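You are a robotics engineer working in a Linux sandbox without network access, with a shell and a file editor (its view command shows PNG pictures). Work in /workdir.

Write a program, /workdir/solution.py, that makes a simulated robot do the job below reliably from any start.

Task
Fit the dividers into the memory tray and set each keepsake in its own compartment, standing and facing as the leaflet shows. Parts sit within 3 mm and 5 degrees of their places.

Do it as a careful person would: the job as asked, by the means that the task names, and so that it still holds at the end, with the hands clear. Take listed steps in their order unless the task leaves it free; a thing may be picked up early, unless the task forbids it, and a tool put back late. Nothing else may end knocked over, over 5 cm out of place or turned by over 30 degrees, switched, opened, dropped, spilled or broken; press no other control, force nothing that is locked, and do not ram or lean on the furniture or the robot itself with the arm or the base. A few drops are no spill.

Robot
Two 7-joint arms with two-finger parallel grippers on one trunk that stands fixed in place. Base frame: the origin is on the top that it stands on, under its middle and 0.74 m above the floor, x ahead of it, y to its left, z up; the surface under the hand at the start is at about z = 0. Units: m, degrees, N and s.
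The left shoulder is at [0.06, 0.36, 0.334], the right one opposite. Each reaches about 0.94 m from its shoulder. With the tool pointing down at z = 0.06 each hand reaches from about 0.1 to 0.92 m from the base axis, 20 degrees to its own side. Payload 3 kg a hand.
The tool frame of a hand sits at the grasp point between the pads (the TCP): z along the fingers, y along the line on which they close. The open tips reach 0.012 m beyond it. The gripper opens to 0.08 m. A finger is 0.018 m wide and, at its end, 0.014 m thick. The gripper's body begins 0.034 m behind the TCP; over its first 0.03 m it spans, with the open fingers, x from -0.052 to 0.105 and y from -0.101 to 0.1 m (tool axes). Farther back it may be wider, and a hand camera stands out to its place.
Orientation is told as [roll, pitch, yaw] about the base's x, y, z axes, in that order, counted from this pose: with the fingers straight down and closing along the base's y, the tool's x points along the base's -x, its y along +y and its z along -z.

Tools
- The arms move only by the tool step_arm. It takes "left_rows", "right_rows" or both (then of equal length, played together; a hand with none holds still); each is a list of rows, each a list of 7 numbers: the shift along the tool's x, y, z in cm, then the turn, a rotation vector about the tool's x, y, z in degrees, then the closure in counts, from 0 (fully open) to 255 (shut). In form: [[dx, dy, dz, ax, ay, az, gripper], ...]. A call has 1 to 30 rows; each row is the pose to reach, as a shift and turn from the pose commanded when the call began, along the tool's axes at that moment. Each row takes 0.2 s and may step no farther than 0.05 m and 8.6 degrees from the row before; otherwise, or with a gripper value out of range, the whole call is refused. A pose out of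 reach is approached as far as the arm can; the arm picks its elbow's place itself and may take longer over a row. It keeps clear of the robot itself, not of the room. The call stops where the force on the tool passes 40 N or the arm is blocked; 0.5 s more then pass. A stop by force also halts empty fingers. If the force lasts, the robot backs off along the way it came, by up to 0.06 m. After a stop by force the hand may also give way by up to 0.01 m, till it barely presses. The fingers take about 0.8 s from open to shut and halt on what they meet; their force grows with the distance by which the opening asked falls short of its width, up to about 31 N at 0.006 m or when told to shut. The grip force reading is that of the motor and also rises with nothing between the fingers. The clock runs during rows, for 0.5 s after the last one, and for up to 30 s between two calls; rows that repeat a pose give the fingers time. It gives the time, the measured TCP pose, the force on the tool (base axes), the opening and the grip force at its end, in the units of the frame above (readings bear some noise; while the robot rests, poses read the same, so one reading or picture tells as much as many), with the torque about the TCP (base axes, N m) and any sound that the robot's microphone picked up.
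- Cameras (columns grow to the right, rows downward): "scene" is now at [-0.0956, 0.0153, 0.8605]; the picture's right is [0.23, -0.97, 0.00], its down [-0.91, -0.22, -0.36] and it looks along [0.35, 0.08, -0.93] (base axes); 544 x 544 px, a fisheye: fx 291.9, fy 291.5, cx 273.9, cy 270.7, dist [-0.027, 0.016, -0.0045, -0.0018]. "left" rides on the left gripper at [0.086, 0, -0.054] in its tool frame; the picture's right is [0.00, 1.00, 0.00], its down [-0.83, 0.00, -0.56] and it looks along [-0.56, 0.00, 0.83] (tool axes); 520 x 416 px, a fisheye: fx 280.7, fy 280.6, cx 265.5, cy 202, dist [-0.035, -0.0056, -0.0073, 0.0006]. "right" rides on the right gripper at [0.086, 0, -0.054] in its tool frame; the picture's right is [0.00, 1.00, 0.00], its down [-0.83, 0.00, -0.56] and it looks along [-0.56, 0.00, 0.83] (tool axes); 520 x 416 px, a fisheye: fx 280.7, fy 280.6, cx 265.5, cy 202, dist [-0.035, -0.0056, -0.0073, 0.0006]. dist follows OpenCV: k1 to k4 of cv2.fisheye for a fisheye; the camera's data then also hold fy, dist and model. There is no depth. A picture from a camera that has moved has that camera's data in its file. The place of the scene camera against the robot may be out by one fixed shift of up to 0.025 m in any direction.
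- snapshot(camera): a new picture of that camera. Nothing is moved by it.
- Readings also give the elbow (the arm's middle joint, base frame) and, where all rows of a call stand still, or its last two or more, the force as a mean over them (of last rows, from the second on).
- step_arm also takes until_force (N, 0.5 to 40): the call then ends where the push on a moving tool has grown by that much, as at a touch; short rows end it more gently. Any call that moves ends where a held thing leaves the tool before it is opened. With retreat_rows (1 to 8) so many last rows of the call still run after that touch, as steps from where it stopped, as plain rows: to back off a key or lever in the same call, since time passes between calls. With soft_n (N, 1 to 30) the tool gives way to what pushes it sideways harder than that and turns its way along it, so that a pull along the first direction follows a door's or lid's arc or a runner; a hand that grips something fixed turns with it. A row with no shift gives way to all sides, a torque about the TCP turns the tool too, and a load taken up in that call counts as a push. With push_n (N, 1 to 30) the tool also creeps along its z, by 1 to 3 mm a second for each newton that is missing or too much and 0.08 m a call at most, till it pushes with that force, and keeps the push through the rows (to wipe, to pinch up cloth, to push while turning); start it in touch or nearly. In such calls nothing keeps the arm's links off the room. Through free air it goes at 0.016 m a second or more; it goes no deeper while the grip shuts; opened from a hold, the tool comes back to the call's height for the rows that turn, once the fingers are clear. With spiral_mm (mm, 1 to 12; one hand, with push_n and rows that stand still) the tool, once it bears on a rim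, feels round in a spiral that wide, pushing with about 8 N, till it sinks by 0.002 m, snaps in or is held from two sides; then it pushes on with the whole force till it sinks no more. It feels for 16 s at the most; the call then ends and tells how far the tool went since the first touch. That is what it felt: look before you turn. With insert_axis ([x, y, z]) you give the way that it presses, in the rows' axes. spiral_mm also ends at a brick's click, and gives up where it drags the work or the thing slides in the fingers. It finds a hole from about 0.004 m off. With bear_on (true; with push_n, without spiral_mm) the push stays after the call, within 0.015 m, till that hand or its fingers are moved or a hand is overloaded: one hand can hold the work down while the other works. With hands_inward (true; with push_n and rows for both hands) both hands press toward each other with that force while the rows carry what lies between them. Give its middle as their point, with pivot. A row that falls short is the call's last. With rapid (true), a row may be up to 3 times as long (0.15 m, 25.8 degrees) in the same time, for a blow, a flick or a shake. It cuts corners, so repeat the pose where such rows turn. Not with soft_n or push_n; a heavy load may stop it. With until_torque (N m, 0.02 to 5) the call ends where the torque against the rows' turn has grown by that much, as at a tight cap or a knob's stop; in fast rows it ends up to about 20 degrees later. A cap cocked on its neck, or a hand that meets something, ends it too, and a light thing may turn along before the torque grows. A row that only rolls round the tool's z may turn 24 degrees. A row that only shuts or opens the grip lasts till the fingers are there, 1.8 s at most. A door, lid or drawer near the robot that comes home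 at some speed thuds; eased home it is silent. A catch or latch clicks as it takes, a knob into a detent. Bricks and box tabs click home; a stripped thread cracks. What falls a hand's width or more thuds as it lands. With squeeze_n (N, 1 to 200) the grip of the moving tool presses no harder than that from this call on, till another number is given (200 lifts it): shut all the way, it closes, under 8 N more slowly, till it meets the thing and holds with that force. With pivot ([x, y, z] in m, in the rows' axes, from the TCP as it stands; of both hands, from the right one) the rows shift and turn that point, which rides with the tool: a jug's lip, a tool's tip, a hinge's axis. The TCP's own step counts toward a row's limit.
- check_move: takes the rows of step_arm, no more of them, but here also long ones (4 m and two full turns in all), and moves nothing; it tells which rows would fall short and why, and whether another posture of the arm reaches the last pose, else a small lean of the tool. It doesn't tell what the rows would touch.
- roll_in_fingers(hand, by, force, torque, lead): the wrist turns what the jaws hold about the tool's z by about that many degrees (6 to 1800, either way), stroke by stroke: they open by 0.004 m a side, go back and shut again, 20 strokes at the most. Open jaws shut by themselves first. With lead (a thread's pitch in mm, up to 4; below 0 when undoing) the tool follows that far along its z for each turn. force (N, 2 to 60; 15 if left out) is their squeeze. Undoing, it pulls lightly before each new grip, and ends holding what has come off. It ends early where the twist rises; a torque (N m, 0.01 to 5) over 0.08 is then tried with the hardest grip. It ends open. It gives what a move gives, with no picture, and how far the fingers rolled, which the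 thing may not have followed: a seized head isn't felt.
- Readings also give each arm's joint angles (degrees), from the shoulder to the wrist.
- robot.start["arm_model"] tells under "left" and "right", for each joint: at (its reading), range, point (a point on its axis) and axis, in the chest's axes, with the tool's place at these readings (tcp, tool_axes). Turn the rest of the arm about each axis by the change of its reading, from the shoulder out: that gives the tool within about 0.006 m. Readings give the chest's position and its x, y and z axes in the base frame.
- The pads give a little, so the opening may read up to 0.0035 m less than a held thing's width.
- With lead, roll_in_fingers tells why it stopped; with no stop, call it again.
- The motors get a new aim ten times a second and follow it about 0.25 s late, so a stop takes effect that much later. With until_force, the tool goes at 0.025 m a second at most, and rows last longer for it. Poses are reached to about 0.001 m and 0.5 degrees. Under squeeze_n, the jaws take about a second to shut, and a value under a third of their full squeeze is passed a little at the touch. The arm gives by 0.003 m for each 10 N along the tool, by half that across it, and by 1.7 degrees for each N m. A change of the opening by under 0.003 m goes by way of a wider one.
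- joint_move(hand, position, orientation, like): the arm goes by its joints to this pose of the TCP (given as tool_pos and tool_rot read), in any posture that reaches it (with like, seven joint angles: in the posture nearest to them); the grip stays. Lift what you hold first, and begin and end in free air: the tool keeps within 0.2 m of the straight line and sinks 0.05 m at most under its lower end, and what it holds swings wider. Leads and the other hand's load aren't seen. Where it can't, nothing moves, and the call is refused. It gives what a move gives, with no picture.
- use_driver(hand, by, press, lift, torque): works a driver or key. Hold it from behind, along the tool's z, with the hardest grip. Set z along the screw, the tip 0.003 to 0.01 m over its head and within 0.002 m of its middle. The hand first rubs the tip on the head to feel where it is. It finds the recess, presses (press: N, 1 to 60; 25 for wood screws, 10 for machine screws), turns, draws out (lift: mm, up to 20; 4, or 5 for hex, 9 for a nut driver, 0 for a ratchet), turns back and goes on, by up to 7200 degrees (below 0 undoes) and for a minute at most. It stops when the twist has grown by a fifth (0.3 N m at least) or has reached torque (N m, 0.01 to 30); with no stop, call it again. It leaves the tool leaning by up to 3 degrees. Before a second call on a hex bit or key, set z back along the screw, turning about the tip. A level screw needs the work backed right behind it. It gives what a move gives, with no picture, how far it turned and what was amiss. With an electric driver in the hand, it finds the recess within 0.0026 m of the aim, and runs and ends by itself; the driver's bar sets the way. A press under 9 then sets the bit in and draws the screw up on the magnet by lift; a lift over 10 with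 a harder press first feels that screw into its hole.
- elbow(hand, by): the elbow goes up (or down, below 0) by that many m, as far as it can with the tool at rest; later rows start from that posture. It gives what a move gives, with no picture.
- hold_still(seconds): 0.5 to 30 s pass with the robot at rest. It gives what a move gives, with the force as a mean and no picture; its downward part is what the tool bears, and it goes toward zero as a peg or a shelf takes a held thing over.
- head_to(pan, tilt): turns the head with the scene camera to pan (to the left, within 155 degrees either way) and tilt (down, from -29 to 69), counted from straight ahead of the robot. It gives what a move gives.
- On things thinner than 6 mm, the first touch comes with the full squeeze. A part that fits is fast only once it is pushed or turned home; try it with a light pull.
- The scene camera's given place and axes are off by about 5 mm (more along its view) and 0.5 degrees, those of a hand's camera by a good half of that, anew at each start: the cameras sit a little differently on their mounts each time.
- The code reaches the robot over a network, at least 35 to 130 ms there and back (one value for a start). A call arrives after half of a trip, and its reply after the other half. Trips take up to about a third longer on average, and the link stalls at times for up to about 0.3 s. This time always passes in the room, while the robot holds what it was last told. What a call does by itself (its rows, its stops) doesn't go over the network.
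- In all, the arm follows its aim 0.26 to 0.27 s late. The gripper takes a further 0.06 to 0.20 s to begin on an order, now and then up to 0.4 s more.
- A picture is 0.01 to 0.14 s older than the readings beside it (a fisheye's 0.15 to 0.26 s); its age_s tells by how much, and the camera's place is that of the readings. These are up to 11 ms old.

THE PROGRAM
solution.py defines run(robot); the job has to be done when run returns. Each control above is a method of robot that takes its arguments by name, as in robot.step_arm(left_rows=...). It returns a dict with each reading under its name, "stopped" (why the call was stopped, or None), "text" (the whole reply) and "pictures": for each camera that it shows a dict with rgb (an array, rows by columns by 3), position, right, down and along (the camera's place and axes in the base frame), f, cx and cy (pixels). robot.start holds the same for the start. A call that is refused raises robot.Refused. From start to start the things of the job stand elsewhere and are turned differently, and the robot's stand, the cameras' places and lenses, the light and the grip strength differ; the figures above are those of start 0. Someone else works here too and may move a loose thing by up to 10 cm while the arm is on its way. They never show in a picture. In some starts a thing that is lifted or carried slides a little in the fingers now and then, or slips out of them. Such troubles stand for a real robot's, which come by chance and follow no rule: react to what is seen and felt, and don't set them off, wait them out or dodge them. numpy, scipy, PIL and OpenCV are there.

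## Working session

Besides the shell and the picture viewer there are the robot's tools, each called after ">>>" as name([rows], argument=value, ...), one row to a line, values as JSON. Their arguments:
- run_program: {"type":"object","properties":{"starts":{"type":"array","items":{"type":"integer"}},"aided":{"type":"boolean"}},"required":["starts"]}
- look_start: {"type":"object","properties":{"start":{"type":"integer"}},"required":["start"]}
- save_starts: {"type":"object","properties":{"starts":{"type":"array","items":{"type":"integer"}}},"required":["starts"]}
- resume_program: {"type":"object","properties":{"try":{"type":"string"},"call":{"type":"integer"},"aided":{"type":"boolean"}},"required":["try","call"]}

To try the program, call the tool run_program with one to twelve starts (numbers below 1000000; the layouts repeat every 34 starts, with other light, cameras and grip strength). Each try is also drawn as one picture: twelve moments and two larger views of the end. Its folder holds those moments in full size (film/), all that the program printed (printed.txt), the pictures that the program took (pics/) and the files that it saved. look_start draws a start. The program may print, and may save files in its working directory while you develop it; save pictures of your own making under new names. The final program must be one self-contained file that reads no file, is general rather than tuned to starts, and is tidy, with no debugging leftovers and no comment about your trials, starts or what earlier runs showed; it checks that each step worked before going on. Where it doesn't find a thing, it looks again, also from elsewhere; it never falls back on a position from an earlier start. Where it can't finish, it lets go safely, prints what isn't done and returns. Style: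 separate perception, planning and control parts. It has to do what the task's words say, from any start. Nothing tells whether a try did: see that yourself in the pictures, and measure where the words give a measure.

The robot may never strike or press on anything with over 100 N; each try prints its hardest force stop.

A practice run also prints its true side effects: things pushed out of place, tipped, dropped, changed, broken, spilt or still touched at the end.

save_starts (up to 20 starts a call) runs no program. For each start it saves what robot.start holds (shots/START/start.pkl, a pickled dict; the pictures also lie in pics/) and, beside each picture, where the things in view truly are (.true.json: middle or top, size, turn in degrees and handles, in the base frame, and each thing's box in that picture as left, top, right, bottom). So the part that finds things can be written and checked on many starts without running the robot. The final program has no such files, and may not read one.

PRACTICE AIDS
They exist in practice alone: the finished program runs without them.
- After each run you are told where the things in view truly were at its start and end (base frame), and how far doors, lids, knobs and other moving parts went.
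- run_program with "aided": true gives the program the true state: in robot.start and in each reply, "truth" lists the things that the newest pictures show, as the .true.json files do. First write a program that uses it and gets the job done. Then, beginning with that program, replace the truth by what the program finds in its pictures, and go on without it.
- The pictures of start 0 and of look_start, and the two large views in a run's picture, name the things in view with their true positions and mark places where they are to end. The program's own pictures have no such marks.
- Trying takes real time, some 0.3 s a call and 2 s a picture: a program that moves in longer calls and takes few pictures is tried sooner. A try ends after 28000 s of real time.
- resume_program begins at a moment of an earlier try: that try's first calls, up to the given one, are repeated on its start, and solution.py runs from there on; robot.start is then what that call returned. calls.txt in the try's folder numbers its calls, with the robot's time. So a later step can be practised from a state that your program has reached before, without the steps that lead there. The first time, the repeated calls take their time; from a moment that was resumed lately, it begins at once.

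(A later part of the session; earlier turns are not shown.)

```bash
cd /workdir; cat src/d_planning.py
```

```text
# ======================================================================================
# Planning
# ======================================================================================

HOVER = 0.075       # over a grip or a place: the hand's camera has it in the middle of its picture
HEADROOM = 0.06     # all that lies on the table is lower than this
WALL_GAP = np.array([0.0, 0.14])   # walls may stand this near to the mat, behind it and at its sides
BODY_GAP = 0.035    # kept from the robot's own body, of which BODY_SLACK may be given up at a stop
BODY_SLACK = 0.025
WORK_CENTRE = np.array([0.35, 0.0, 0.0])
MEETING_POINT = np.array([0.45, 0.0, 0.25])   # where one hand passes a thing to the other
PICK_GAP, RELEASE_GAP = 0.008, 0.002   # between each open finger and the thing
NUDGE_OPENING = 0.008
CORNER_LEANS = (0, -15, 15, -19, -24, -29, 30, -35, 42, 50, 56)   # for reaching in beside the robot's body
NO_LOAD = np.zeros((0, 3))
JOINT_WEIGHT = np.array([1.5, 1.5, 1, 1, 0.7, 0.7, 0.3]) / 180


def other(hand):
    return HANDS[1 - HANDS.index(hand)]


def resting(hand, tool):
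    """The posture of an idle arm that leaves the most room for the other hand's tool at this pose."""
    x, y, _ = apply(MIRROR[hand], tool[:3, 3]) - SHOULDER
    return TURNED_IN if np.hypot(x, y) < 0.27 and y > x else PARKED


def effort(start, goal):
    return np.linalg.norm((goal - start) * JOINT_WEIGHT, axis=-1)


def distances(a, b):
    """From each point of one set to each of another."""
    squares = (a ** 2).sum(axis=-1)[..., None] + (b ** 2).sum(axis=-1)[..., None, :] - 2 * a @ np.swapaxes(b, -1, -2)
    return np.sqrt(squares.clip(0))


class Space:
    """The room that one arm has, with the other arm at rest and perhaps a load in either hand."""

    def __init__(self, scene, hand, other_joints=PARKED, load=NO_LOAD, other_load=NO_LOAD):
        self.scene, self.hand = scene, hand
        frames = link_frames(other(hand), other_joints)
        self.other, self.other_load = ball_centres(frames), apply(frames[-1], other_load)
        self.loaded = len(load) > 0
        self.points = np.vstack([(0, 0, TIP), load])
        self.radii = np.concatenate([BALL_RADIUS, np.full(len(self.points), 0.004)])
        self.links = np.concatenate([BALL_LINK, np.full(len(self.points), 6)])
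        self.gripper = np.arange(len(self.radii)) >= len(BALL_RADIUS) - GRIPPER_BALLS

    def gaps(self, joints, low=False):
        """Gaps to each kind of obstacle in each posture, that to the robot's body first.

        A low gripper is among the things on the table, where hand_gap checks it instead.
        """
        frames = link_frames(self.hand, joints)
        centres = np.concatenate([ball_centres(frames), carried(frames[-1], self.points)], axis=1)
        x, y, z = np.moveaxis(centres, -1, 0)
        near, far = self.scene.table.low - WALL_GAP, self.scene.table.high + WALL_GAP
        inner = self.links < 4
        own = distances(centres, centres[:, inner]) - self.radii[inner]
        own[:, self.links[:, None] - self.links[inner] < 3] = 1
        body = np.concatenate([distances(centres, self.other) - BALL_RADIUS, own[..., self.links[inner] < 2]], axis=-1)
        body[:, self.gripper[:, None] & (np.concatenate([BALL_LINK, BALL_LINK[BALL_LINK < 2]]) == 0)] = 1
        body[:, self.links < 4, len(BALL_LINK):] = 1
        body = body.min(axis=-1) - BODY_GAP
        fixed = [body, own.min(axis=-1), np.min([far[0] - x, far[1] - y, y - near[1]], axis=0),
                 distances(centres, self.other_load).min(axis=-1, initial=1) - 0.025]
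        loose = [z - HEADROOM, STAND.distance(centres) - 0.005]
        deep = (z - self.radii < HEADROOM) & ~self.gripper & (self.links > 1)
        if low and deep.any():
            loose[0][deep] = np.min([z[deep], *(solid.distance(apply(inverse(frame), centres[deep]))
                                                for solid, frame in self.scene.solids())], axis=0) - 0.005
        if self.scene.leaflet.pose is not None:
            loose.append(LEAFLET.distance(apply(inverse(self.scene.leaflet.pose), centres)) - 0.012)
        moving = self.links > 1
        gaps = [(gap - self.radii)[:, moving].min(axis=1) for gap in fixed]
        gaps += [(gap - self.radii)[:, moving & ~(self.gripper & low)].min(axis=1) for gap in loose]
        return np.array([*gaps, column_gap(frames[-1]), *([-frames[-1][:, 2, 2] - 0.4] * self.loaded)]).T

    def options(self, tool, low=False):
        """Clear postures for a pose of the tool, and how awkward each is."""
        joints = postures(self.hand, tool)
        room = np.minimum(joints - JOINT_LOW, JOINT_HIGH - joints)
        costs = (3 * np.exp(-room / 12).sum(axis=1) + (np.abs(joints[:, [2, 4]]) / 110).sum(axis=1) ** 2
                 + np.maximum(np.abs(joints[:, 0]) - 90, 0) / 45 + np.exp((35 - joints[:, 3]) / 12)
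                 + 0.7 * np.exp(-(joints[:, 5] / 12) ** 2)
                 + np.maximum(-link_frames(self.hand, joints)[WRIST_LINK, :, 0, 3] - 0.02, 0) / 0.01)
        best = np.argsort(costs)[:100:2]
        if not len(best):
            return joints, costs
        gaps = self.gaps(joints[best], low)
        clear = (gaps[:, 0] > -BODY_SLACK) & (gaps[:, 1:].min(axis=1) > 0)
        return joints[best][clear], costs[best][clear] + 1.2 * np.exp(-gaps[clear].min(axis=1) / 0.015)

    def hovering(self, hover, lows, low_costs):
        """The cost and the posture of hovering such that one of the low postures is near."""
        highs, high_costs = self.options(hover)
        change = np.abs(lows[:, None] - highs).max(axis=-1)
        costs = np.where(change < 40, (low_costs[:, None] + high_costs) / 2 + change / 60, np.inf).min(axis=0)
        return (costs.min(), highs[costs.argmin()]) if np.isfinite(costs).any() else (np.inf, None)

    def path(self, start, goal, seed=0):
        """Postures between which the joints can move evenly, from start to goal; None if there are none."""
        least = np.minimum(self.gaps(np.array([start, goal])).min(axis=0), 0) - 1e-6

        def free(a, b):
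            return np.all(self.gaps(np.linspace(a, b, 2 + int(np.abs(b - a).max() / 3))) >= least)

        if free(start, goal):
            return [goal]
        random = np.random.default_rng(seed)
        nodes = random.uniform([-150, -80, -60, 50, -30, -15, -200], [150, 60, 60, 165, 30, 15, 110], (560, 7))
        nodes[:, 5] += 180 - nodes[:, 1] - nodes[:, 3]
        nodes[:200] = np.linspace(start, goal, 200) + random.normal(0, 16, (200, 7))
        nodes[200:260] = np.repeat([start, goal], 30, axis=0) + random.normal(0, 8, (60, 7))
        for end, rise, inward in product((start, goal), (0.06, 0.14, 0.22), (0, 0.1)):
            tool = tool_at(self.hand, end)
            above = postures(self.hand, raised(pose(inward * unit(WORK_CENTRE - tool[:3, 3]) * [1, 1, 0]) @ tool, rise))
            nodes = np.vstack([nodes, above[np.argsort(effort(end, above))[:12:4]]])
        nodes = nodes[np.all((nodes > JOINT_LOW + 8) & (nodes < JOINT_HIGH - 8), axis=1)]
        nodes = np.vstack([start, goal, nodes[self.gaps(nodes).min(axis=1) > 0.005]])
        lengths = effort(nodes[:, None], nodes) ** 1.3 + 0.15
        known_free = set()
        for _ in range(600):
            distance, previous = dijkstra(lengths, indices=1, return_predecessors=True)
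            if np.isinf(distance[0]):
                break
            route = [0]
            while route[-1] != 1:
                route.append(previous[route[-1]])
            for edge in zip(route, route[1:]):
                if edge not in known_free and not free(*nodes[list(edge)]):
                    lengths[edge] = lengths[edge[::-1]] = 0
                    break
                known_free.add(edge)
            else:
                return list(nodes[route[1:]])
        return None


def gap_between(pieces, obstacles, enough=0.02):
    """The least gap between two lists of (solid, pose) pairs."""
    gap = enough
    for (piece, frame), (solid, place) in product(pieces, obstacles):
        if np.linalg.norm(frame[:3, 3] - place[:3, 3]) > piece.reach + solid.reach + gap:
            continue
        relative = inverse(place) @ frame
        corners = apply(relative, piece.corners)
        if np.all(corners.min(axis=0) < solid.high + gap) and np.all(corners.max(axis=0) > solid.low - gap):
            for body, points in ((solid, apply(relative, piece.edge_points)),
                                 (piece, apply(inverse(relative), solid.edge_points))):
                close = np.all((points > body.low - gap) & (points < body.high + gap), axis=1)
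                gap = body.distance(points[close]).min(initial=gap)
    return gap


def hand_gap(tool, opening, obstacles):
    """How far the fingers and the palm are from the table, the stand and (solid, pose) pairs."""
    pieces = [(PALM, tool), *((finger, tool @ pose((0, side * opening / 2, 0))) for side, finger in FINGERS.items())]
    lowest = min(apply(frame, piece.corners)[:, 2].min() for piece, frame in pieces)
    return gap_between(pieces, [*obstacles, (STAND, np.eye(4))], min(lowest, 0.02))


def hold_of(grip, lean=0):
    """The tool's pose in the frame of the thing that it holds."""
    centred = pose((-0.75 * TIP * np.sin(np.radians(lean)), 0, 0), turn("y", lean))
    return flat_pose(grip.x * MM, grip.y * MM, grip.angle, grip.tips * MM + TIP) @ DOWN @ centred


@dataclass
class Grasp:
    hold: np.ndarray    # the tool's pose in the frame of the part
    width: float
    cost: float = 0.0
    rest: np.ndarray = field(default_factory=lambda: np.eye(4))   # how the part is to lie at a spot on the table


def known_grasps(part, leans):
    return [Grasp(hold_of(grip, lean), grip.width * MM, grip.cost + abs(lean) / 15)
            for grip, lean in product(part.grips, leans)]


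def level_holds(part, point, heading, lean, depths):
    """Holds with the pads level, and the fingertips about so many mm under a point but clear of the table."""
    tool = flat_pose(*point[:2], heading, point[2]) @ hold_of(Grip(0, 0), lean)
    deepest = apply(tool, FINGERS[1].corners)[:, 2].min() - 2 * MM
    return [inverse(part.pose) @ raised(tool, -depth) for depth in np.unique(np.minimum(np.array(depths) * MM, deepest))]


def grounded(solid, frame):
    """The pose, shifted so that the solid lies on the table at the origin."""
    return pose((*-apply(frame, solid.centre)[:2], -apply(frame, solid.corners)[:, 2].min())) @ frame


def pinch(points):
    """Where the pads meet points in the tool's frame, and how prone those are to squeeze out; None if they would."""
    x, y, z = points.T / MM
    under = (np.abs(x) < PAD_WIDTH / 2 - 1.5) & (np.abs(z) < TIP / MM - 2)
    beside = (np.abs(x) < PAD_WIDTH / 2 + 2) & (z < TIP / MM + 1.5)
    if under.sum() < 30:
        return None
    low, high = y[under].min(), y[under].max()
    slope = max(low - y[beside].min(), y[beside].max() - high) / 3.5
    one, two = (points[under & (np.abs(y - side) < 0.5), ::2] / MM for side in (low, high))
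    apart = np.maximum(one.min(axis=0) - two.max(axis=0), two.min(axis=0) - one.max(axis=0)).clip(0)
    skew = np.linalg.norm(apart) / (high - low + 1)
    twisted = min(np.ptp(0.985 * y[under] + side * 0.174 * across[under]) for across in (x, z) for side in (-1, 1))
    return (low * MM, high * MM, slope + skew + max(high - low - twisted, 0)) if slope < 0.5 and skew < 0.45 else None


def rough_grasps(part):
    """Grasps that will do to fetch a keepsake from however it lies, and to set it down as upright as can be."""
    solid, grasps = part.solid, []
    surface = np.vstack([solid.surface[0], solid.edge_points])
    x, y, _ = part.pose[:3, 2] if 6 < tilt_of(part.pose) < 174 else part.pose[:3, 0]
    headings = np.degrees(np.arctan2(y, x)) + np.arange(0, part.period if part.stands else 360, 15)
    for heading, slide, lean in product(headings, (0, -7, 7, -13, 13, -17, 17), CORNER_LEANS):
        point = part.centre + turn("z", heading)[:, 0] * slide * MM
        for hold in level_holds(part, point, heading, lean, (9, 5, 2, -1, -6)):
            if met := pinch(apply(inverse(hold), surface)):
                low, high, flaw = met
                hold = hold @ pose((0, (low + high) / 2, 0))
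                new_lean = np.clip(np.degrees(np.arctan2(hold[2, 0], -hold[2, 2])), min(CORNER_LEANS), max(CORNER_LEANS))
                rest = grounded(solid, DOWN @ pose(rotation=turn("y", new_lean)) @ inverse(hold))
                off_middle = np.linalg.norm(apply(inverse(hold), solid.centre)[::2] - (0, 0.004))
                cost = 3 * flaw + off_middle / 0.008 + max(abs(lean), abs(new_lean)) / 15 + max(tilt_of(rest) - 10, 0) / 4
                grasps.append(Grasp(hold, high - low, cost, rest))
    return grasps


def cross_grasps(divider):
    """Grasps across a fallen divider; those near an end leave the most of it for the other hand."""
    solid, frame, grasps = divider.solid, divider.pose, []
    level = flat_pose(0, 0, -yaw_of(frame)) @ frame
    width, rest = np.ptp(apply(level, solid.corners)[:, 1]), grounded(solid, level)
    for inset, side, spin, lean in product(np.arange(0.012, solid.high[0], 0.014), (-1, 1), (0, 180), (0, -15, 20)):
        point = apply(frame, solid.centre + (side * (solid.high[0] - inset), 0, 0))
        for hold in level_holds(divider, point, yaw_of(frame) + spin, lean, (6, 3, 0)):
            depth = point[2] - apply(frame @ hold, (0, 0, TIP))[2]
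            facing_in = side * hold[0, 0] < 0
            grasps.append(Grasp(hold, width, inset / 0.03 + abs(lean) / 8 + 2 * facing_in - depth / 0.002, rest))
    return grasps


def roll_of(hold):
    """By how much the tool is rolled about a divider's length, from standing over its upper edge."""
    return np.degrees(np.arctan2(-hold[1, 2], -hold[2, 2]))


def load_of(solid, held):
    """Points that outline a held solid, in the tool's frame."""
    return apply(held, np.vstack([solid.corners[::max(len(solid.corners) // 8, 1)],
                                  np.linspace(solid.low, solid.high, 9)]))


def viewpoint(point, distance, yaw, lean=0):
    """A pose of the tool from which its camera looks at a point."""
    axes = turn("z", yaw) @ DOWN[:3, :3] @ turn("y", lean)
    return pose(point - axes @ (CAMERA_PLACE + distance * CAMERA_AXIS), axes)


@dataclass
class Stop:
    """One end of a transfer: the thing's pose there, and the tool's pose and posture over it."""
    cost: float
    frame: np.ndarray
    hover: np.ndarray
    joints: np.ndarray
    opening: float
    lift: float = 0.0         # how far over its place the thing is let go, for the fingers to have room
    idle: np.ndarray = None   # the other arm's posture meanwhile


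@dataclass
class Transfer:
    cost: float
    part: Part
    hand: str
    grasp: Grasp
    pick: Stop
    place: Stop
    final: bool = True

    @property
    def hold(self):
        return self.grasp.hold


class Planner:
    """Chooses the hand, the grip and the postures for moving a part."""

    def __init__(self, scene):
        self.scene = scene
        self.refused = []   # (hand, tool pose) that have failed
        self.cleared = []   # the parts that have been put out of the way

    def forget(self):
        self.refused, self.cleared = [], []

    def is_refused(self, hand, tool):
        return any(hand == which and np.all(np.less(difference(tool, known), (0.006, 6)))
                   for which, known in self.refused)

    def _stop(self, part, hand, hold, frame, opening, room, lift=0.0):
        """The stop with the handiest hover from which the way down is clear, or None."""
        tool, obstacles = raised(frame @ hold, lift), self.scene.solids(part)
        if self.is_refused(hand, tool):
            return None
        idle = resting(other(hand), tool)
        space = Space(self.scene, hand, idle, load_of(part.solid, inverse(hold)))
        lows = space.options(tool, low=True)
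        if not len(lows[0]):
            return None
        gate = raised(frame @ hold, self.gate_height(part, frame, hold))
        back, inward = -tool[:3, 2] * [1, 1, 0], unit((WORK_CENTRE - tool[:3, 3]) * [1, 1, 0])
        for aside in (0, 0.04, 0.08):
            hover = pose(HOVER * back + aside * inward) @ raised(frame @ hold, HOVER)
            cost, joints = space.hovering(hover, *lows)
            if joints is not None and not self.is_refused(hand, hover):
                way = [pose(share * (hover - gate)[:3, 3]) @ gate for share in (0, 0.2, 0.4, 0.7)]
                least = min(min(hand_gap(step, opening, obstacles), self.load_gap(part, step @ inverse(hold)))
                            for step in way)
                if least > 1.5 * MM:
                    cost += aside / 0.06 + lift / 0.008
                    cost += 2 * np.exp(-min(room, least) / 0.003) + 3 * np.exp(-column_gap(tool) / 0.003)
                    return Stop(cost, frame, hover, joints, opening, lift, idle)
        return None

    def load_gap(self, part, frame):
        return gap_between([(part.solid, frame)], [*self.scene.solids(part), (STAND, np.eye(4))], 0.01)

    def gate_height(self, part, frame, hold):
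        """How far to rise straight up for the fingers to clear the thing, or the thing its surroundings."""
        heights = apply(frame, part.solid.corners)[:, 2]
        near = [apply(place, solid.corners)[:, 2].max() for solid, place in self.scene.solids(part)
                if gap_between([(part.solid, frame)], [(solid, place)], 0.005) < 0.005]
        return min(max(heights.max() - (frame @ hold)[2, 3] + TIP + 0.009,
                       max(near, default=0) - heights.min() + 0.008), HOVER)

    def pick_stop(self, part, hand, grasp, frame):
        tool, obstacles = frame @ grasp.hold, self.scene.solids(part)
        if column_gap(tool) < 0 or hand_gap(tool, grasp.width, obstacles) < 0.5 * MM:
            return None
        for gap in (PICK_GAP, PICK_GAP / 2, PICK_GAP / 3):
            opening = grasp.width + 2 * gap
            room = hand_gap(tool, opening, obstacles)
            if room > 1.5 * MM and hand_gap(tool, grasp.width + 6 * MM, [(part.solid, frame)]) > 1 * MM:
                return self._stop(part, hand, grasp.hold, frame, opening, room * gap / PICK_GAP)
        return None

    def place_stop(self, part, hand, grasp, spot):
        frame, opening = spot @ grasp.rest, grasp.width + 2 * RELEASE_GAP
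        lift, room = self.release_lift(part, frame @ grasp.hold, opening)
        return None if lift is None else self._stop(part, hand, grasp.hold, frame, opening, room + 0.002, lift)

    def best_place(self, part, hand, grasp, spots):
        stops = filter(None, (self.place_stop(part, hand, grasp, spot) for spot in spots))
        return min(stops, key=lambda stop: stop.cost, default=None)

    def release_lift(self, part, tool, opening, highest=0.022):
        """How far the tool must stay over a pose for the fingers to open there, and their room then."""
        lift, obstacles = 0.0, self.scene.solids(part)
        while lift < (0.001 if part.is_divider else highest):
            room = hand_gap(raised(tool, lift), opening, obstacles)
            if room > 1.0 * MM:
                return lift, room
            lift += max(1.05 * MM - room, 1.0 * MM)
        return None, 0.0

    def transfers(self, part, origin, spots, grasps, bound=np.inf):
        """The best way to move the part from a pose to any of some spots, if it costs less than the bound."""
        best, patience = None, 30
        for grasp, hand in sorted(product(grasps, HANDS), key=lambda way: way[0].cost):
            if grasp.cost + 1.5 > bound or patience < 0:
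                break
            picks = [stop for frame in (part.alike(origin) if tilt_of(origin) < 6 else [origin])
                     if (stop := self.pick_stop(part, hand, grasp, frame)) and grasp.cost + stop.cost < bound]
            places = [stop for spot in (spots if picks else ()) if (stop := self.place_stop(part, hand, grasp, spot))]
            patience -= bool(places)
            for pick, place in product(picks, places):
                cost = grasp.cost + pick.cost + place.cost + effort(pick.joints, place.joints)
                if cost < bound:
                    best, bound = Transfer(cost, part, hand, grasp, pick, place), cost
        return best

    def free_spots(self, part):
        """A few places on the table with room round them, the handiest first, each as a list of poses."""
        obstacles = [*self.scene.solids(part), (STAND, np.eye(4))]
        points = np.array(list(product(np.arange(0.14, 0.56, 0.04), np.arange(-0.4, 0.41, 0.04), [0.01])))
        room = np.min([solid.distance(apply(inverse(frame), points)) for solid, frame in obstacles], axis=0)
        good = (room > 0.05) & self.scene.table.holds(points, part.solid.radius + 0.03)
        awkward = np.linalg.norm(points - WORK_CENTRE, axis=1) - 3 * np.minimum(room, part.solid.radius + 0.07)
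        return [[frame for yaw in range(0, 360, 45)
                 if gap_between([(part.solid, frame := flat_pose(x, y, yaw))], obstacles) > 0.018]
                for x, y, _ in points[good][np.argsort(awkward[good])][:12:3]]

    def direct(self, part, origin):
        targets = part.alike(self.scene.target(part))
        upright = self.transfers(part, origin, targets, known_grasps(part, (0,)))
        if upright and upright.cost < 9:
            return upright
        return self.transfers(part, origin, targets, known_grasps(part, (-15, 15, -30, 30)),
                              upright.cost if upright else np.inf) or upright

    def staging(self, part, bound=np.inf):
        """A transfer to a free spot: from there the part can go straight to its place, or at least lies better."""
        for rough in (False,) * int(part.stands) + (True,) * (not part.is_divider):
            grasps = rough_grasps(part) if rough else known_grasps(part, CORNER_LEANS)
            for spots in filter(None, self.free_spots(part)):
                move = self.transfers(part, part.pose, spots, grasps, bound)
                if move is None:
                    break
                if not part.stands or self.direct(part, move.place.frame):
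                    return replace(move, final=False)
        return None

    def fetching(self, divider):
        """The best way to pick up a fallen divider. Where it can go shows only once it is in the hand."""
        best = None
        for grasp, hand in sorted(product(cross_grasps(divider), HANDS), key=lambda way: way[0].cost):
            if best and grasp.cost + 1 > best.cost:
                break
            stop = self.pick_stop(divider, hand, grasp, divider.pose)
            if stop and (best is None or grasp.cost + stop.cost < best.cost):
                best = Transfer(grasp.cost + stop.cost, divider, hand, grasp, stop, stop, final=False)
        return best

    def passing(self, divider, giver, hold):
        """The giver's posture and pose for holding a divider out, and the other hand's transfer of it from there."""
        taker, best, bound = other(giver), None, np.inf
        targets = divider.alike(self.scene.target(divider))
        fits = [(grasp, stop) for grasp in known_grasps(divider, (0, -15, 15, -30, 30))
                if (stop := self.best_place(divider, taker, grasp, targets))]
        for yaw in range(0, 360, 30):
            station = pose(MEETING_POINT, turn("z", yaw) @ turn("x", roll_of(hold) / 2)) @ pose(-divider.solid.centre)
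            giving, offered, joints = self.handiest(giver, [station @ hold], PARKED)
            for (grasp, place), frame in product(fits, divider.alike(station)):
                tool, cost = frame @ grasp.hold, giving + grasp.cost + place.cost
                if cost + 1 >= bound or self.is_refused(taker, tool) or difference(tool, offered)[0] < 0.06:
                    continue
                space, hover = Space(self.scene, taker, joints), tool @ pose((0, 0, -HOVER))
                lows = space.options(tool)
                taking, high = space.hovering(hover, *lows) if len(lows[0]) else (np.inf, None)
                if cost + taking < bound:
                    bound, pick = cost + taking, Stop(taking, frame, hover, high, FULL_OPENING / 2)
                    best = joints, offered, Transfer(bound, divider, taker, grasp, pick, place)
        return best

    def next_move(self, part):
        """A transfer of the part to its place, or else to a better spot, or else of a neighbour out of its way."""
        if part.stands:
            direct = self.direct(part, part.pose)
            if self.scene.in_compartment(part) or direct and (direct.cost < 15 or part.is_divider):
                return direct
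            move = self.staging(part, direct.cost - 3 if direct else np.inf) or direct
        else:
            move = self.fetching(part) if part.is_divider else self.staging(part)
        neighbours = {np.linalg.norm(loose.centre - part.centre): loose for loose in self.scene.loose()
                      if loose not in (part, *self.cleared) and loose.pose is not None}
        for distance in sorted(neighbours):
            if move is None and distance < 0.14 + part.solid.radius:
                move = self.staging(neighbours[distance])
                self.cleared.append(neighbours[distance])
        return move

    def redirect(self, move, final):
        """The transfer with a new stop for the part in hand: at its place if final, else anywhere safe."""
        part = move.part
        for spots in [part.alike(self.scene.target(part))] if final else self.free_spots(part):
            if stop := self.best_place(part, move.hand, move.grasp, spots):
                return replace(move, place=stop, final=final)
        return self.redirect(move, False) if final else replace(move, place=move.pick, final=False)

    def touching(self, part, x, opening, joints):
        """The hand, its hold and its stop for pressing on a part in the tray, so many mm from its middle."""
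        ways, frame = [], flat_pose(*part.pose[:2, 3], yaw_of(part.pose), part.pose[2, 3])
        for lean in (0, -15, 15, -30, 30):
            for hand, angle in product(HANDS, range(0, 360, 45)):
                hold = hold_of(Grip(0, part.solid.high[2] / MM, angle, x), lean)
                room = hand_gap(frame @ hold, opening, self.scene.solids(part))
                if room > 3 * MM and (stop := self._stop(part, hand, hold, frame, opening, room)):
                    ways.append((stop.cost + abs(lean) / 10 + effort(joints[hand], stop.joints), hand, hold, stop))
            if ways and min(way[0] for way in ways) < 5:
                break
        return min(ways, key=lambda way: way[0])[1:] if ways else None

    def handiest(self, hand, tools, start):
        """The handiest of these poses of the tool with its posture, as (cost, pose, posture)."""
        best = np.inf, None, None
        for tool in tools:
            joints, costs = Space(self.scene, hand).options(tool)
            if len(joints) and not self.is_refused(hand, tool):
                costs = costs + effort(start, joints)
                best = min(best, (costs.min(), tool, joints[costs.argmin()]), key=lambda option: option[0])
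        return best
```

```bash
cd /workdir; cat src/e_control.py
```

```text
# ======================================================================================
# Control
# ======================================================================================

class Setback(Exception):
    """A step didn't go as it should."""


class Stuck(Setback):
    """Trying the step again at once would change nothing."""


class Slipped(Setback):
    """What the hand held has left it."""


class Jammed(Setback):
    """What the hand holds doesn't come free of the tray."""


class TrayMoved(Setback):
    """The tray isn't where it was believed to be."""


class Bumped(Setback):
    """The arm has met something where it should have been free."""


JOINT_STRIDE = np.array([45, 35, 45, 45, 60, 60, 170])   # the most that one move by joints may cover
FINEST_SHIFT, FINEST_TURN = 1 * MM, 0.5                  # the steps in which the tool moves
SHUT = 255
EMPTY = 1.2 * MM   # shut fingers that are no wider hold nothing


class Arms:
    """Moves the robot and keeps its latest readings."""

    def __init__(self, robot):
        self.robot, self.readings = robot, dict(robot.start)
        self.closure = dict.fromkeys(HANDS, 0)
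        self.aim = {hand: self.tool(hand) for hand in HANDS}   # the pose that rows count from
        self.loads = {}                                        # the outline of what a hand holds, in its frame

    def call(self, control, **arguments):
        try:
            reply = getattr(self.robot, control)(**arguments)
        except self.robot.Refused as refusal:
            raise Setback(f"{control} was refused: {refusal}") from refusal
        self.readings.update(reply)
        return reply

    def time(self):
        return self.readings["t"]

    def tool(self, hand):
        axes = Rotation.from_euler("xyz", self.readings[f"{hand}_tool_rot"], degrees=True).as_matrix()
        return pose(self.readings[f"{hand}_tool_pos"], axes) @ DOWN

    def joints(self, hand):
        return np.array(self.readings[f"{hand}_joint angles"])

    def opening(self, hand):
        return self.readings[f"{hand}_grip_width"]

    def weight(self, hand):
        return -self.readings[f"{hand}_force"][2]

    def torque(self, hand):
        return np.array(self.readings[f"{hand}_moment"])

    def picture(self, camera):
        return self.call("snapshot", camera=camera)["pictures"][camera]

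    def wait(self, seconds):
        self.call("hold_still", seconds=seconds)

    def _moved(self, hand, reply, aim):
        """Notes where a move ended, and that the fingers still hold their load; tells whether it was stopped."""
        stopped = bool(reply["stopped"])
        if stopped: print("   stop:", reply["stopped"][:110])  # dbg
        if stopped and hand in self.loads:
            self.wait(0.5)
        self.aim[hand] = self.tool(hand) if stopped else aim
        if hand in self.loads and self.opening(hand) < EMPTY:
            del self.loads[hand]
            raise Slipped("it slipped out of the fingers")
        return stopped

    def _rows(self, hand, poses):
        shifts = [inverse(self.aim[hand]) @ frame for frame in poses]
        return {f"{hand}_rows": [[*map(float, shift[:3, 3] * 100), *map(float, rotation_vector(shift)),
                                  self.closure[hand]] for shift in shifts]}

    def line(self, hand, target, step=0.03):
        """Poses along the straight way to the target."""
        shift = inverse(self.aim[hand]) @ target
        vector = np.array([*shift[:3, 3], *np.radians(rotation_vector(shift))])
        distance, angle = difference(self.aim[hand], target)
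        count = int(np.clip(np.ceil(max(distance / step, angle / 7)), 1, 27))
        return [self.aim[hand] @ twist(vector * (k + 1) / count) for k in range(count)]

    def follow(self, hand, poses, **guards):
        """Goes through the poses; tells whether the tool was stopped on the way."""
        return self._moved(hand, self.call("step_arm", **self._rows(hand, poses), **guards), poses[-1])

    def move(self, hand, target, step=0.03, **guards):
        return self.follow(hand, self.line(hand, target, step), **guards)

    def glide(self, hand, target, step=0.03):
        """Goes straight to a pose in free air and comes to rest."""
        if self.follow(hand, [*self.line(hand, target, step), target, target]):
            raise Bumped("the hand was stopped in free air")

    def feel(self, hand, target, step, force):
        """Goes toward a pose till the tool meets something; a touch counts only if it is felt twice."""
        return all(self.move(hand, target, pace, until_force=force) for pace in (step, step / 2))

    def trim(self, hand, target, point=(0, 0, 0)):
        """Corrects the tool by whole steps, till a point of it is as near as can be to where the target has it."""
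        miss = inverse(self.tool(hand)) @ target
        angles = FINEST_TURN * np.round(rotation_vector(miss) / FINEST_TURN)
        rotation = Rotation.from_rotvec(angles, degrees=True).as_matrix()
        shift = FINEST_SHIFT * np.round((apply(miss, point) - rotation @ point) / FINEST_SHIFT)
        if np.linalg.norm(shift) > 0.012 or np.linalg.norm(angles) > 5:
            raise Setback("the hand didn't get where it was sent")
        if angles.any() or shift.any():
            self.glide(hand, self.aim[hand] @ pose(shift, rotation))
        self.aim[hand] = target

    def settle(self, hand, target, point=(0, 0, 0)):
        self.glide(hand, target)
        self.trim(hand, target, point)

    def can_reach(self, hand, target):
        reply = self.call("check_move", **self._rows(hand, self.line(hand, target)))
        return not any("fall short" in key for key in reply)

    def preset(self, hand, opening):
        """Sets the opening for the rows to come."""
        self.closure[hand] = int(round(SHUT * (1 - min(opening / FULL_OPENING, 1))))

    def release(self, hand, opening):
        self.loads.pop(hand, None)
        self.preset(hand, opening)
        self.follow(hand, [self.aim[hand]])

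    def grip(self, hand, width, tolerance, load):
        """Shuts the fingers; tells whether they hold something of about that width."""
        self.release(hand, 0)
        if self.opening(hand) > EMPTY and abs(self.opening(hand) - width) < tolerance:
            self.loads[hand] = load
        return hand in self.loads

    def _stride(self, hand, joints):
        """Goes to a posture that is near: by the joints, or by rows where the robot declines that."""
        tools = tool_at(hand, np.linspace(self.joints(hand), joints, 28)[1:])
        angles = Rotation.from_matrix((tools[-1] @ DOWN)[:3, :3]).as_euler("xyz", degrees=True)
        try:
            reply = self.call("joint_move", hand=hand, position=tools[-1][:3, 3].tolist(),
                              orientation=angles.tolist(), like=joints.tolist())
        except Setback:
            print("   joint_move refused", self.joints(hand), joints.round())  # dbg
            return self.follow(hand, tools)
        return self._moved(hand, reply, tools[-1])

    def travel(self, hand, path):
        """Goes through a list of postures."""
        for goal in path:
            start = self.joints(hand)
            strides = int(np.ceil(np.max((np.abs(goal - start) - 2) / JOINT_STRIDE)))
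            for joints in np.linspace(start, goal, strides + 1)[1:]:
                if self._stride(hand, joints):
                    raise Bumped(f"the {hand} arm met something on its way")
                astray = ball_centres(link_frames(hand, self.joints(hand))) - ball_centres(link_frames(hand, joints))
                if np.linalg.norm(astray, axis=1).max() > 0.04:
                    self.aim[hand] = self.tool(hand)
                    raise Setback(f"the {hand} arm didn't get where it was sent")


class Pilot:
    """Takes the arms about on planned paths, and gets views from the cameras."""

    def __init__(self, arms, scene, planner):
        self.arms, self.scene, self.planner = arms, scene, planner
        self.cameras = {name: Camera() for name in ("scene", *HANDS)}

    def look(self, name):
        picture = self.arms.picture(name)
        balls = body_balls({hand: self.arms.joints(hand) for hand in HANDS}, looking=name)
        hand = (self.arms.tool(name), self.arms.opening(name)) if name in HANDS else ()
        return View(picture, self.cameras[name], self.scene.table, balls, *hand)

    def travel(self, hand, joints):
        loads = [self.arms.loads.get(which, NO_LOAD) for which in (hand, other(hand))]
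        for tries_left in (2, 1, 0):
            space = Space(self.scene, hand, self.arms.joints(other(hand)), *loads)
            path = space.path(self.arms.joints(hand), joints, seed=tries_left)
            try:
                if path is None:
                    raise Setback(f"there is no clear way for the {hand} arm")
                return self.arms.travel(hand, path)
            except Setback as setback:
                print("   travel:", setback)  # dbg
                if isinstance(setback, (Slipped, Bumped)) or not tries_left:
                    raise

    def _is_at(self, hand, joints):
        return np.abs(self.arms.joints(hand) - joints).max() < 5

    def park(self, hand, joints=PARKED):
        if not self._is_at(hand, joints):
            self.travel(hand, joints)

    def lower_first(self):
        return sorted(HANDS, key=lambda hand: self.arms.tool(hand)[2, 3])

    def _make_room(self, hand, joints, idle):
        """Takes the other arm out of the way of a posture, unless it rests out of the way already."""
        if idle is PARKED and self._is_at(other(hand), TURNED_IN):
            if Space(self.scene, hand, TURNED_IN).gaps(joints[None])[0, 0] > 0.03:
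                return
            self.park(hand)
        self.park(other(hand), idle)

    def hover(self, hand, stop):
        self.go(hand, stop.joints, stop.hover, stop.idle)

    def go(self, hand, joints, tool, idle=PARKED):
        """Takes the tool to a pose, with an idle arm out of the way; a pose that fails isn't planned again."""
        if other(hand) not in self.arms.loads:
            self._make_room(hand, joints, idle)
        try:
            self.travel(hand, joints)
            self.arms.glide(hand, tool)
        except Setback as setback:
            if not isinstance(setback, Slipped):
                self.planner.refused.append((hand, tool))
            raise

    def rise(self, hand):
        """Draws the hand up from among the things on the table."""
        tool = self.arms.tool(hand)
        height = HEADROOM + 0.04 - tool[2, 3]
        if height > 0:
            self.arms.aim[hand] = tool
            self.arms.move(hand, raised(tool, height), 0.006, until_force=15)

    def overview(self):
        for hand in self.lower_first():
            self.park(hand)
        return self.look("scene")

    def view_of(self, point, distance, yaws, hands, leans=(0,)):
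        """A view of a point from the handiest of these hands and headings; None if there is none."""
        tools = [viewpoint(point, distance, yaw, lean) for yaw, lean in product(yaws, leans)]
        tools = [tool for tool in tools if self.scene.open_between(apply(tool, CAMERA_PLACE), point)]
        for _ in range(3):
            (cost, tool, joints), hand = min(((self.planner.handiest(hand, tools, self.arms.joints(hand)), hand)
                                              for hand in hands), key=lambda option: option[0][0])
            if cost > 7:
                break
            try:
                self.go(hand, joints, tool)
                return self.look(hand)
            except Setback as setback:
                print("   view:", setback)  # dbg
                if isinstance(setback, Bumped):
                    break
        return None
```

```bash
cd /workdir; sed -n 1,330p src/f_task.py
```

```text
# ======================================================================================
# The job
# ======================================================================================

ALL_ROUND = range(-180, 180, 30)
HEAVIEST = 2.8                 # N; no part weighs as much
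MOVES = 10                     # so many may be spent on one part in one round,
PATIENCE, ALL_PATIENCE = 500, 3000   # and so many seconds on it, and on the whole job


class Lookout:
    """Finds and measures things, by looking from wherever it takes."""

    def __init__(self, pilot):
        self.pilot, self.scene = pilot, pilot.scene

    def calibrate(self, hand):
        """Measures the tray and the mount of the hand's camera from several sides; tells whether that worked."""
        tray = self.scene.tray
        self.pilot.cameras[hand] = Camera()
        views = [self.pilot.view_of(apply(tray.pose, np.array([x, y, RIM]) * MM), 0.24,
                                    range(heading - 60, heading + 61, 20), [hand], [lean])
                 for x, y, heading, lean in ((60, 45, -70, 0), (-60, 45, 0, -25), (-60, -45, 70, 0), (60, -45, 0, 0))]
        views = [view for view in views if view]
        return len(views) > 1 and self.scene.align_hand(views)

    def take_stock(self):
        """Finds what is on the table, and brings the three cameras to agree."""
        scene = self.scene
        self.pilot.arms.call("head_to", pan=0, tilt=69)
        for _ in range(3):
            scene.find_furniture(self.pilot.overview())
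            if all([self.calibrate(hand) for hand in HANDS]):
                break
        view, measured = self.pilot.overview(), scene.tray.pose
        scene.align_head(view)
        scene.find_furniture(view)
        scene.tray.pose = measured
        scene.find_dividers(view)
        unseen = scene.open_points()
        views = chain([view], self._comb(unseen[~scene.in_sight(view, unseen)], WORK_CENTRE))
        while any(part.pose is None for part in scene.parts) and (view := next(views, None)):
            scene.survey(view)

    def _view_near(self, point):
        """A view of a point; where the hands have no room for that, of one beside it."""
        beside = point + 0.07 * unit(WORK_CENTRE - point)
        return (self.pilot.view_of(point, 0.26, ALL_ROUND, HANDS, (0, 25))
                or self.pilot.view_of(beside, 0.26, ALL_ROUND, HANDS, (0, 25)))

    def _comb(self, unseen, start):
        """Views from the hands till these points have been seen, those near the start first."""
        while len(unseen):
            crowds = (distances(unseen, unseen) < 0.1).sum(axis=1)
            point = unseen[np.argmax(crowds * np.exp(-np.linalg.norm(unseen - start, axis=1) / 0.15))]
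            unseen = unseen[np.linalg.norm(unseen - point, axis=1) > 0.05]
            if view := self._view_near(point):
                yield view
                unseen = unseen[~self.scene.in_sight(view, unseen)] if len(unseen) else unseen

    def _pinpoint(self, part, spot, view):
        """The part's pose, however it lies, if it is at a spot that a view shows; else None."""
        views = [self.pilot.view_of(spot[:3, 3], 0.18 + part.solid.radius / 2, heading + np.array([-40, -20, 0, 20, 40]),
                                    HANDS, (0, 10, 25)) for heading in yaw_of(spot) + np.array([-90, 0, 90])]
        return locate([view, *filter(None, views)], part, spot, self.scene.solids(part))

    def find(self, part):
        """Looks for a part all over the table, beginning where it was last."""
        scene, tried = self.scene, []
        if part.is_divider:
            scene.track(self.pilot.overview(), scene.holder)
        start = part.last_place * [1, 1, 0]
        for view in chain(filter(None, [self._view_near(start)]), self._comb(scene.open_points(), start)):
            for spot in scene.suspects(view, part)[:3]:
                if all(difference(spot, known)[0] > 0.025 for known in tried):
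                    tried.append(spot)
                    part.pose = self._pinpoint(part, spot, view)
                    if part.pose is not None:
                        return
        raise Stuck("it is nowhere to be seen")

    def sight_ends(self, divider):
        """Measures a divider from the side, where both of its ends show."""
        centre, heading = apply(divider.pose, divider.solid.centre), yaw_of(divider.pose)
        for askew in ((-20, 0, 20), (-40, 40)):
            view = self.pilot.view_of(centre, 0.22, [heading + side + more for side in (-90, 90) for more in askew],
                                      HANDS, (0, 25))
            if view and self.scene.confirm(view, divider, 0.015):
                return
        divider.lose()
        raise Setback("it isn't where it was")

    def inspect(self, part, hand=None):
        """Measures a part in its place: from where a hand is, if that will do, else from other sides."""
        centre, heading = apply(part.pose, part.solid.centre), yaw_of(part.pose)
        if part.is_divider:
            stations = [(0.24, heading + np.array([0, 15, 180, 195]) + more, HANDS, [0]) for more in (40, -55, 60)]
        else:
            stations = [(0.15, range(more, 360, 90), HANDS, [lean]) for more, lean in ((0, 20), (30, 0), (60, 10))]
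        for station in [None] * (hand is not None and not part.is_divider) + stations:
            view = self.pilot.view_of(centre, *station) if station else self.pilot.look(hand)
            if view and not self.scene.follow_tray(view):
                raise TrayMoved("the tray isn't where it was")
            if view and self.scene.examine(view, part):
                return
        part.lose()
        raise Setback("it can't be made out in its place")


class Fitter:
    """Carries out one transfer: picks the part up, and sets it down or fits it."""

    RETRIES = 2   # of seating the part, before it is set down to be gripped afresh

    def __init__(self, pilot, move):
        self.pilot, self.arms, self.scene, self.planner = pilot, pilot.arms, pilot.scene, pilot.planner
        self.move, self.part = move, move.part

    @property
    def hand(self):
        return self.move.hand

    def carry_out(self):
        self._grip()
        try:
            self._deliver()
        except Slipped:
            self.part.pose = self.arms.tool(self.hand) @ inverse(self.move.hold)
            self.part.lose()
            raise
        except Jammed:
            self.part.pose = self.arms.tool(self.hand) @ inverse(self.move.hold)
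            self.planner.refused.append((self.hand, self.arms.tool(self.hand)))
            self.arms.release(self.hand, self.move.pick.opening)
            raise

    def _note_hold(self, frame):
        """Notes how the part, just gripped at this pose, sits in the fingers."""
        raise NotImplementedError

    def _seat(self):
        """Brings the part from the hover to its place in the tray, and gives that place."""
        raise NotImplementedError

    def _aim_at_part(self, reach):
        """Looks at the part; gives its pose if it lies about as planned."""
        part, planned = self.part, self.move.pick.frame
        if not self.scene.confirm(self.pilot.look(self.hand), part, reach):
            part.lose()
            raise Setback("it isn't where it was")
        frame = part.turned_like(part.pose, planned)
        distance, angle = difference(frame, planned)
        if distance > 0.025 or angle > 25:
            raise Setback("it lies otherwise than was thought")
        return frame

    def _check_reach(self, hand, tool):
        if not self.arms.can_reach(hand, tool):
            self.planner.refused.append((hand, tool))
            raise Setback("the arm can't reach there")

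    def _look_at_tray(self, held):
        """Measures the tray, past the part that is held at this pose in the tool's frame; gives the view."""
        view = self.pilot.look(self.hand)
        if not self.scene.follow_tray(view, (self.part.solid, view.tool @ held)):
            raise TrayMoved("the tray isn't where it was")
        return view

    def _shut(self, tool):
        """Shuts the fingers on the part; tells whether they hold it."""
        move = self.move
        return self.arms.grip(self.hand, move.grasp.width, 0.006, load_of(self.part.solid, inverse(move.hold)))

    def _grip(self):
        """Takes hold of the part where it lies."""
        move, part, hand, arms = self.move, self.part, self.hand, self.arms
        arms.preset(hand, move.pick.opening)
        self.pilot.hover(hand, move.pick)
        frame = self._aim_at_part(0.025)
        height = self.planner.gate_height(part, frame, move.hold)
        self._check_reach(hand, frame @ move.hold)
        arms.glide(hand, raised(frame @ move.hold, height))
        if self.scene.open_between(apply(arms.tool(hand), CAMERA_PLACE), part.centre):
            frame = self._aim_at_part(0.004)
        tool = frame @ move.hold
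        arms.settle(hand, raised(tool, height))
        if arms.feel(hand, tool, 0.005, 5) or not self._shut(tool):
            print("  width", arms.opening(hand), move.grasp.width)  # dbg
            self.planner.refused.append((hand, tool))
            arms.release(hand, move.pick.opening)
            raise Setback("the fingers didn't get round it")
        print("  gripped", arms.opening(hand), round(move.grasp.width, 4), ((inverse(tool) @ arms.tool(hand))[:3, 3] * 1000).round(1))  # dbg
        if move.final:
            self._note_hold(frame)
        part.pose = None

    def _gripped_pose(self, frame):
        """The part's pose now that the pads have drawn it from this one to their middle."""
        tool = self.arms.tool(self.hand)
        centred = tool @ inverse(self.move.hold)
        offset = (frame - centred)[:3, 3]
        return pose(offset - offset @ tool[:3, 1] * tool[:3, 1]) @ centred

    def _lift(self):
        self._leave(self.move.pick)

    def _deliver(self):
        """Takes the part to its stop; failing that to another, and in the end down to what is under it."""
        arms, part = self.arms, self.part
        for attempt in range(5):
            try:
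                if attempt == 0:
                    self._lift()
                self.pilot.hover(self.hand, self.move.place)
                seat = self._seat() if self.move.final else self._set_down(self.move.place.frame)
                break
            except (Slipped, Jammed):
                raise
            except Setback as setback:
                print(f"{part.name}: {setback}")
                self.pilot.rise(self.hand)
                if isinstance(setback, TrayMoved):
                    self.scene.track(self.pilot.overview(), self.scene.tray)
                self.move = self.planner.redirect(self.move, self.move.final and attempt < self.RETRIES)
        else:
            below = arms.tool(self.hand) @ inverse(self.move.hold)
            part.pose = self._set_down(raised(below, -apply(below, part.solid.corners)[:, 2].min()))
            arms.release(self.hand, self.move.pick.opening)
            part.lose()
            raise Setback("there is no way to take it anywhere")
        arms.release(self.hand, max(self.move.place.opening, arms.opening(self.hand) + 2 * RELEASE_GAP))
        part.pose = seat
        if not self.move.final and tilt_of(seat) > 1:
            part.lose()
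        self._leave(self.move.place)

    def _leave(self, stop):
        """Goes straight up from a stop, and on to its hover."""
        arms, hand, start = self.arms, self.hand, self.arms.aim[self.hand]
        if arms.move(hand, raised(start, self.planner.gate_height(self.part, stop.frame, self.move.hold)), 0.005):
            raise Bumped("the hand was stopped on its way up")
        if hand in arms.loads and arms.weight(hand) > HEAVIEST:
            arms.feel(hand, start, 0.002, 8)
            raise Jammed("it doesn't come free")
        arms.glide(hand, stop.hover)

    def _set_down(self, frame):
        """Lowers the part toward a pose till it stands."""
        tool = frame @ self.move.hold
        self.arms.glide(self.hand, raised(tool, self.arms.aim[self.hand][2, 3] - tool[2, 3]))
        if not self.arms.feel(self.hand, raised(tool, max(self.move.place.lift, 0.012)), 0.004, 4):
            self.arms.feel(self.hand, raised(tool, self.move.place.lift or -0.002), 0.0015, 3)
        return frame


class KeepsakeFitter(Fitter):
    """Sets a keepsake in its compartment, by sight."""

    def _note_hold(self, frame):
        self.held = Held(self.pilot.look(self.hand), self.part.solid, self._gripped_pose(frame),
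                         self.scene.solids(self.part))

    def _sight(self):
        """Measures the keepsake in the fingers and the tray under it; gives the pose that it is to take."""
        view = self._look_at_tray(self.held.pose)
        if not self.held.measure(view, self.scene.solids()):
            raise Setback("it can't be made out in the fingers")
        return self.part.turned_like(self.scene.target(self.part), view.tool @ self.held.pose)

    def _seat(self):
        hand, arms = self.hand, self.arms
        tool = self._sight() @ inverse(self.held.pose)
        self._check_reach(hand, raised(tool, self.move.place.lift))
        arms.glide(hand, raised(tool, (DEPTH + 8) * MM))
        for _ in range(2):
            seat = self._sight()
            tool = seat @ inverse(self.held.pose)
            lift, _ = self.planner.release_lift(self.part, tool, self.move.place.opening, 0.028)
            if lift is None:
                raise Setback("there is no room to let go")
            over = raised(tool, max(lift, 0.004))
            if arms.feel(hand, over, 0.004, 5):
                raise Setback("it met something on the way down")
            arms.trim(hand, over, self.held.pose[:3, 3])
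        if lift < 0.004:
            arms.move(hand, raised(tool, lift or -0.002), 0.001, until_force=4)
        print("  down", round(lift, 4), ((inverse(seat) @ arms.tool(hand) @ self.held.pose)[:3, 3] * 1000).round(1))  # dbg
        return seat


class DividerFitter(Fitter):
    """Fits a divider into its slots, by touch: their play is less than the hand's precision.

    Heights are those of the divider's lower edge over the tray's floor, in mm.
    """

    RETRIES = 1
    LEAD = 12         # so much lower is the end that goes in first,
    SHORT_OF = 1.5    # and so far short of its place
    BESIDE = (7, 7)   # with the ends so far aside, they miss the slots

    def _aim_at_part(self, reach):
        """From above its ends don't show, so its place along its length stays as it was seen from the side."""
        planned = self.move.pick.frame
        level = flat_pose(*planned[:2, 3], yaw_of(planned))
        error = inverse(level) @ super()._aim_at_part(0.004) @ inverse(planned) @ level
        if abs(error[1, 3]) > 0.003 or abs(yaw_of(error)) > 2:
            raise Setback("it lies otherwise than was thought")
        self.part.pose = level @ flat_pose(0, error[1, 3], yaw_of(error)) @ inverse(level) @ planned
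        return self.part.pose

    def _note_hold(self, frame):
        self.held = inverse(self.arms.tool(self.hand)) @ self._gripped_pose(frame)

    def _tool(self, heights, along=0.0, asides=(0.0, 0.0)):
        """The pose of the tool that has the two ends at these heights, and so far along and aside."""
        half = self.part.solid.high[0] / MM
        ends = np.column_stack([(along - half, along + half), asides, heights]) * MM
        _, aside, up = np.degrees(unit(ends[1] - ends[0]))
        tilted = pose(ends.mean(axis=0), turn("z", aside) @ turn("y", -up))
        return self.scene.target(self.part) @ tilted @ inverse(self.held)

    def _height(self):
        """The height of the divider where it is held."""
        under_pads = inverse(self.held)[0, 3], 0, 0
        return apply(self.arms.tool(self.hand) @ self.held, under_pads)[2] / MM - FLOOR

    def _report(self, tag):  # dbg
```

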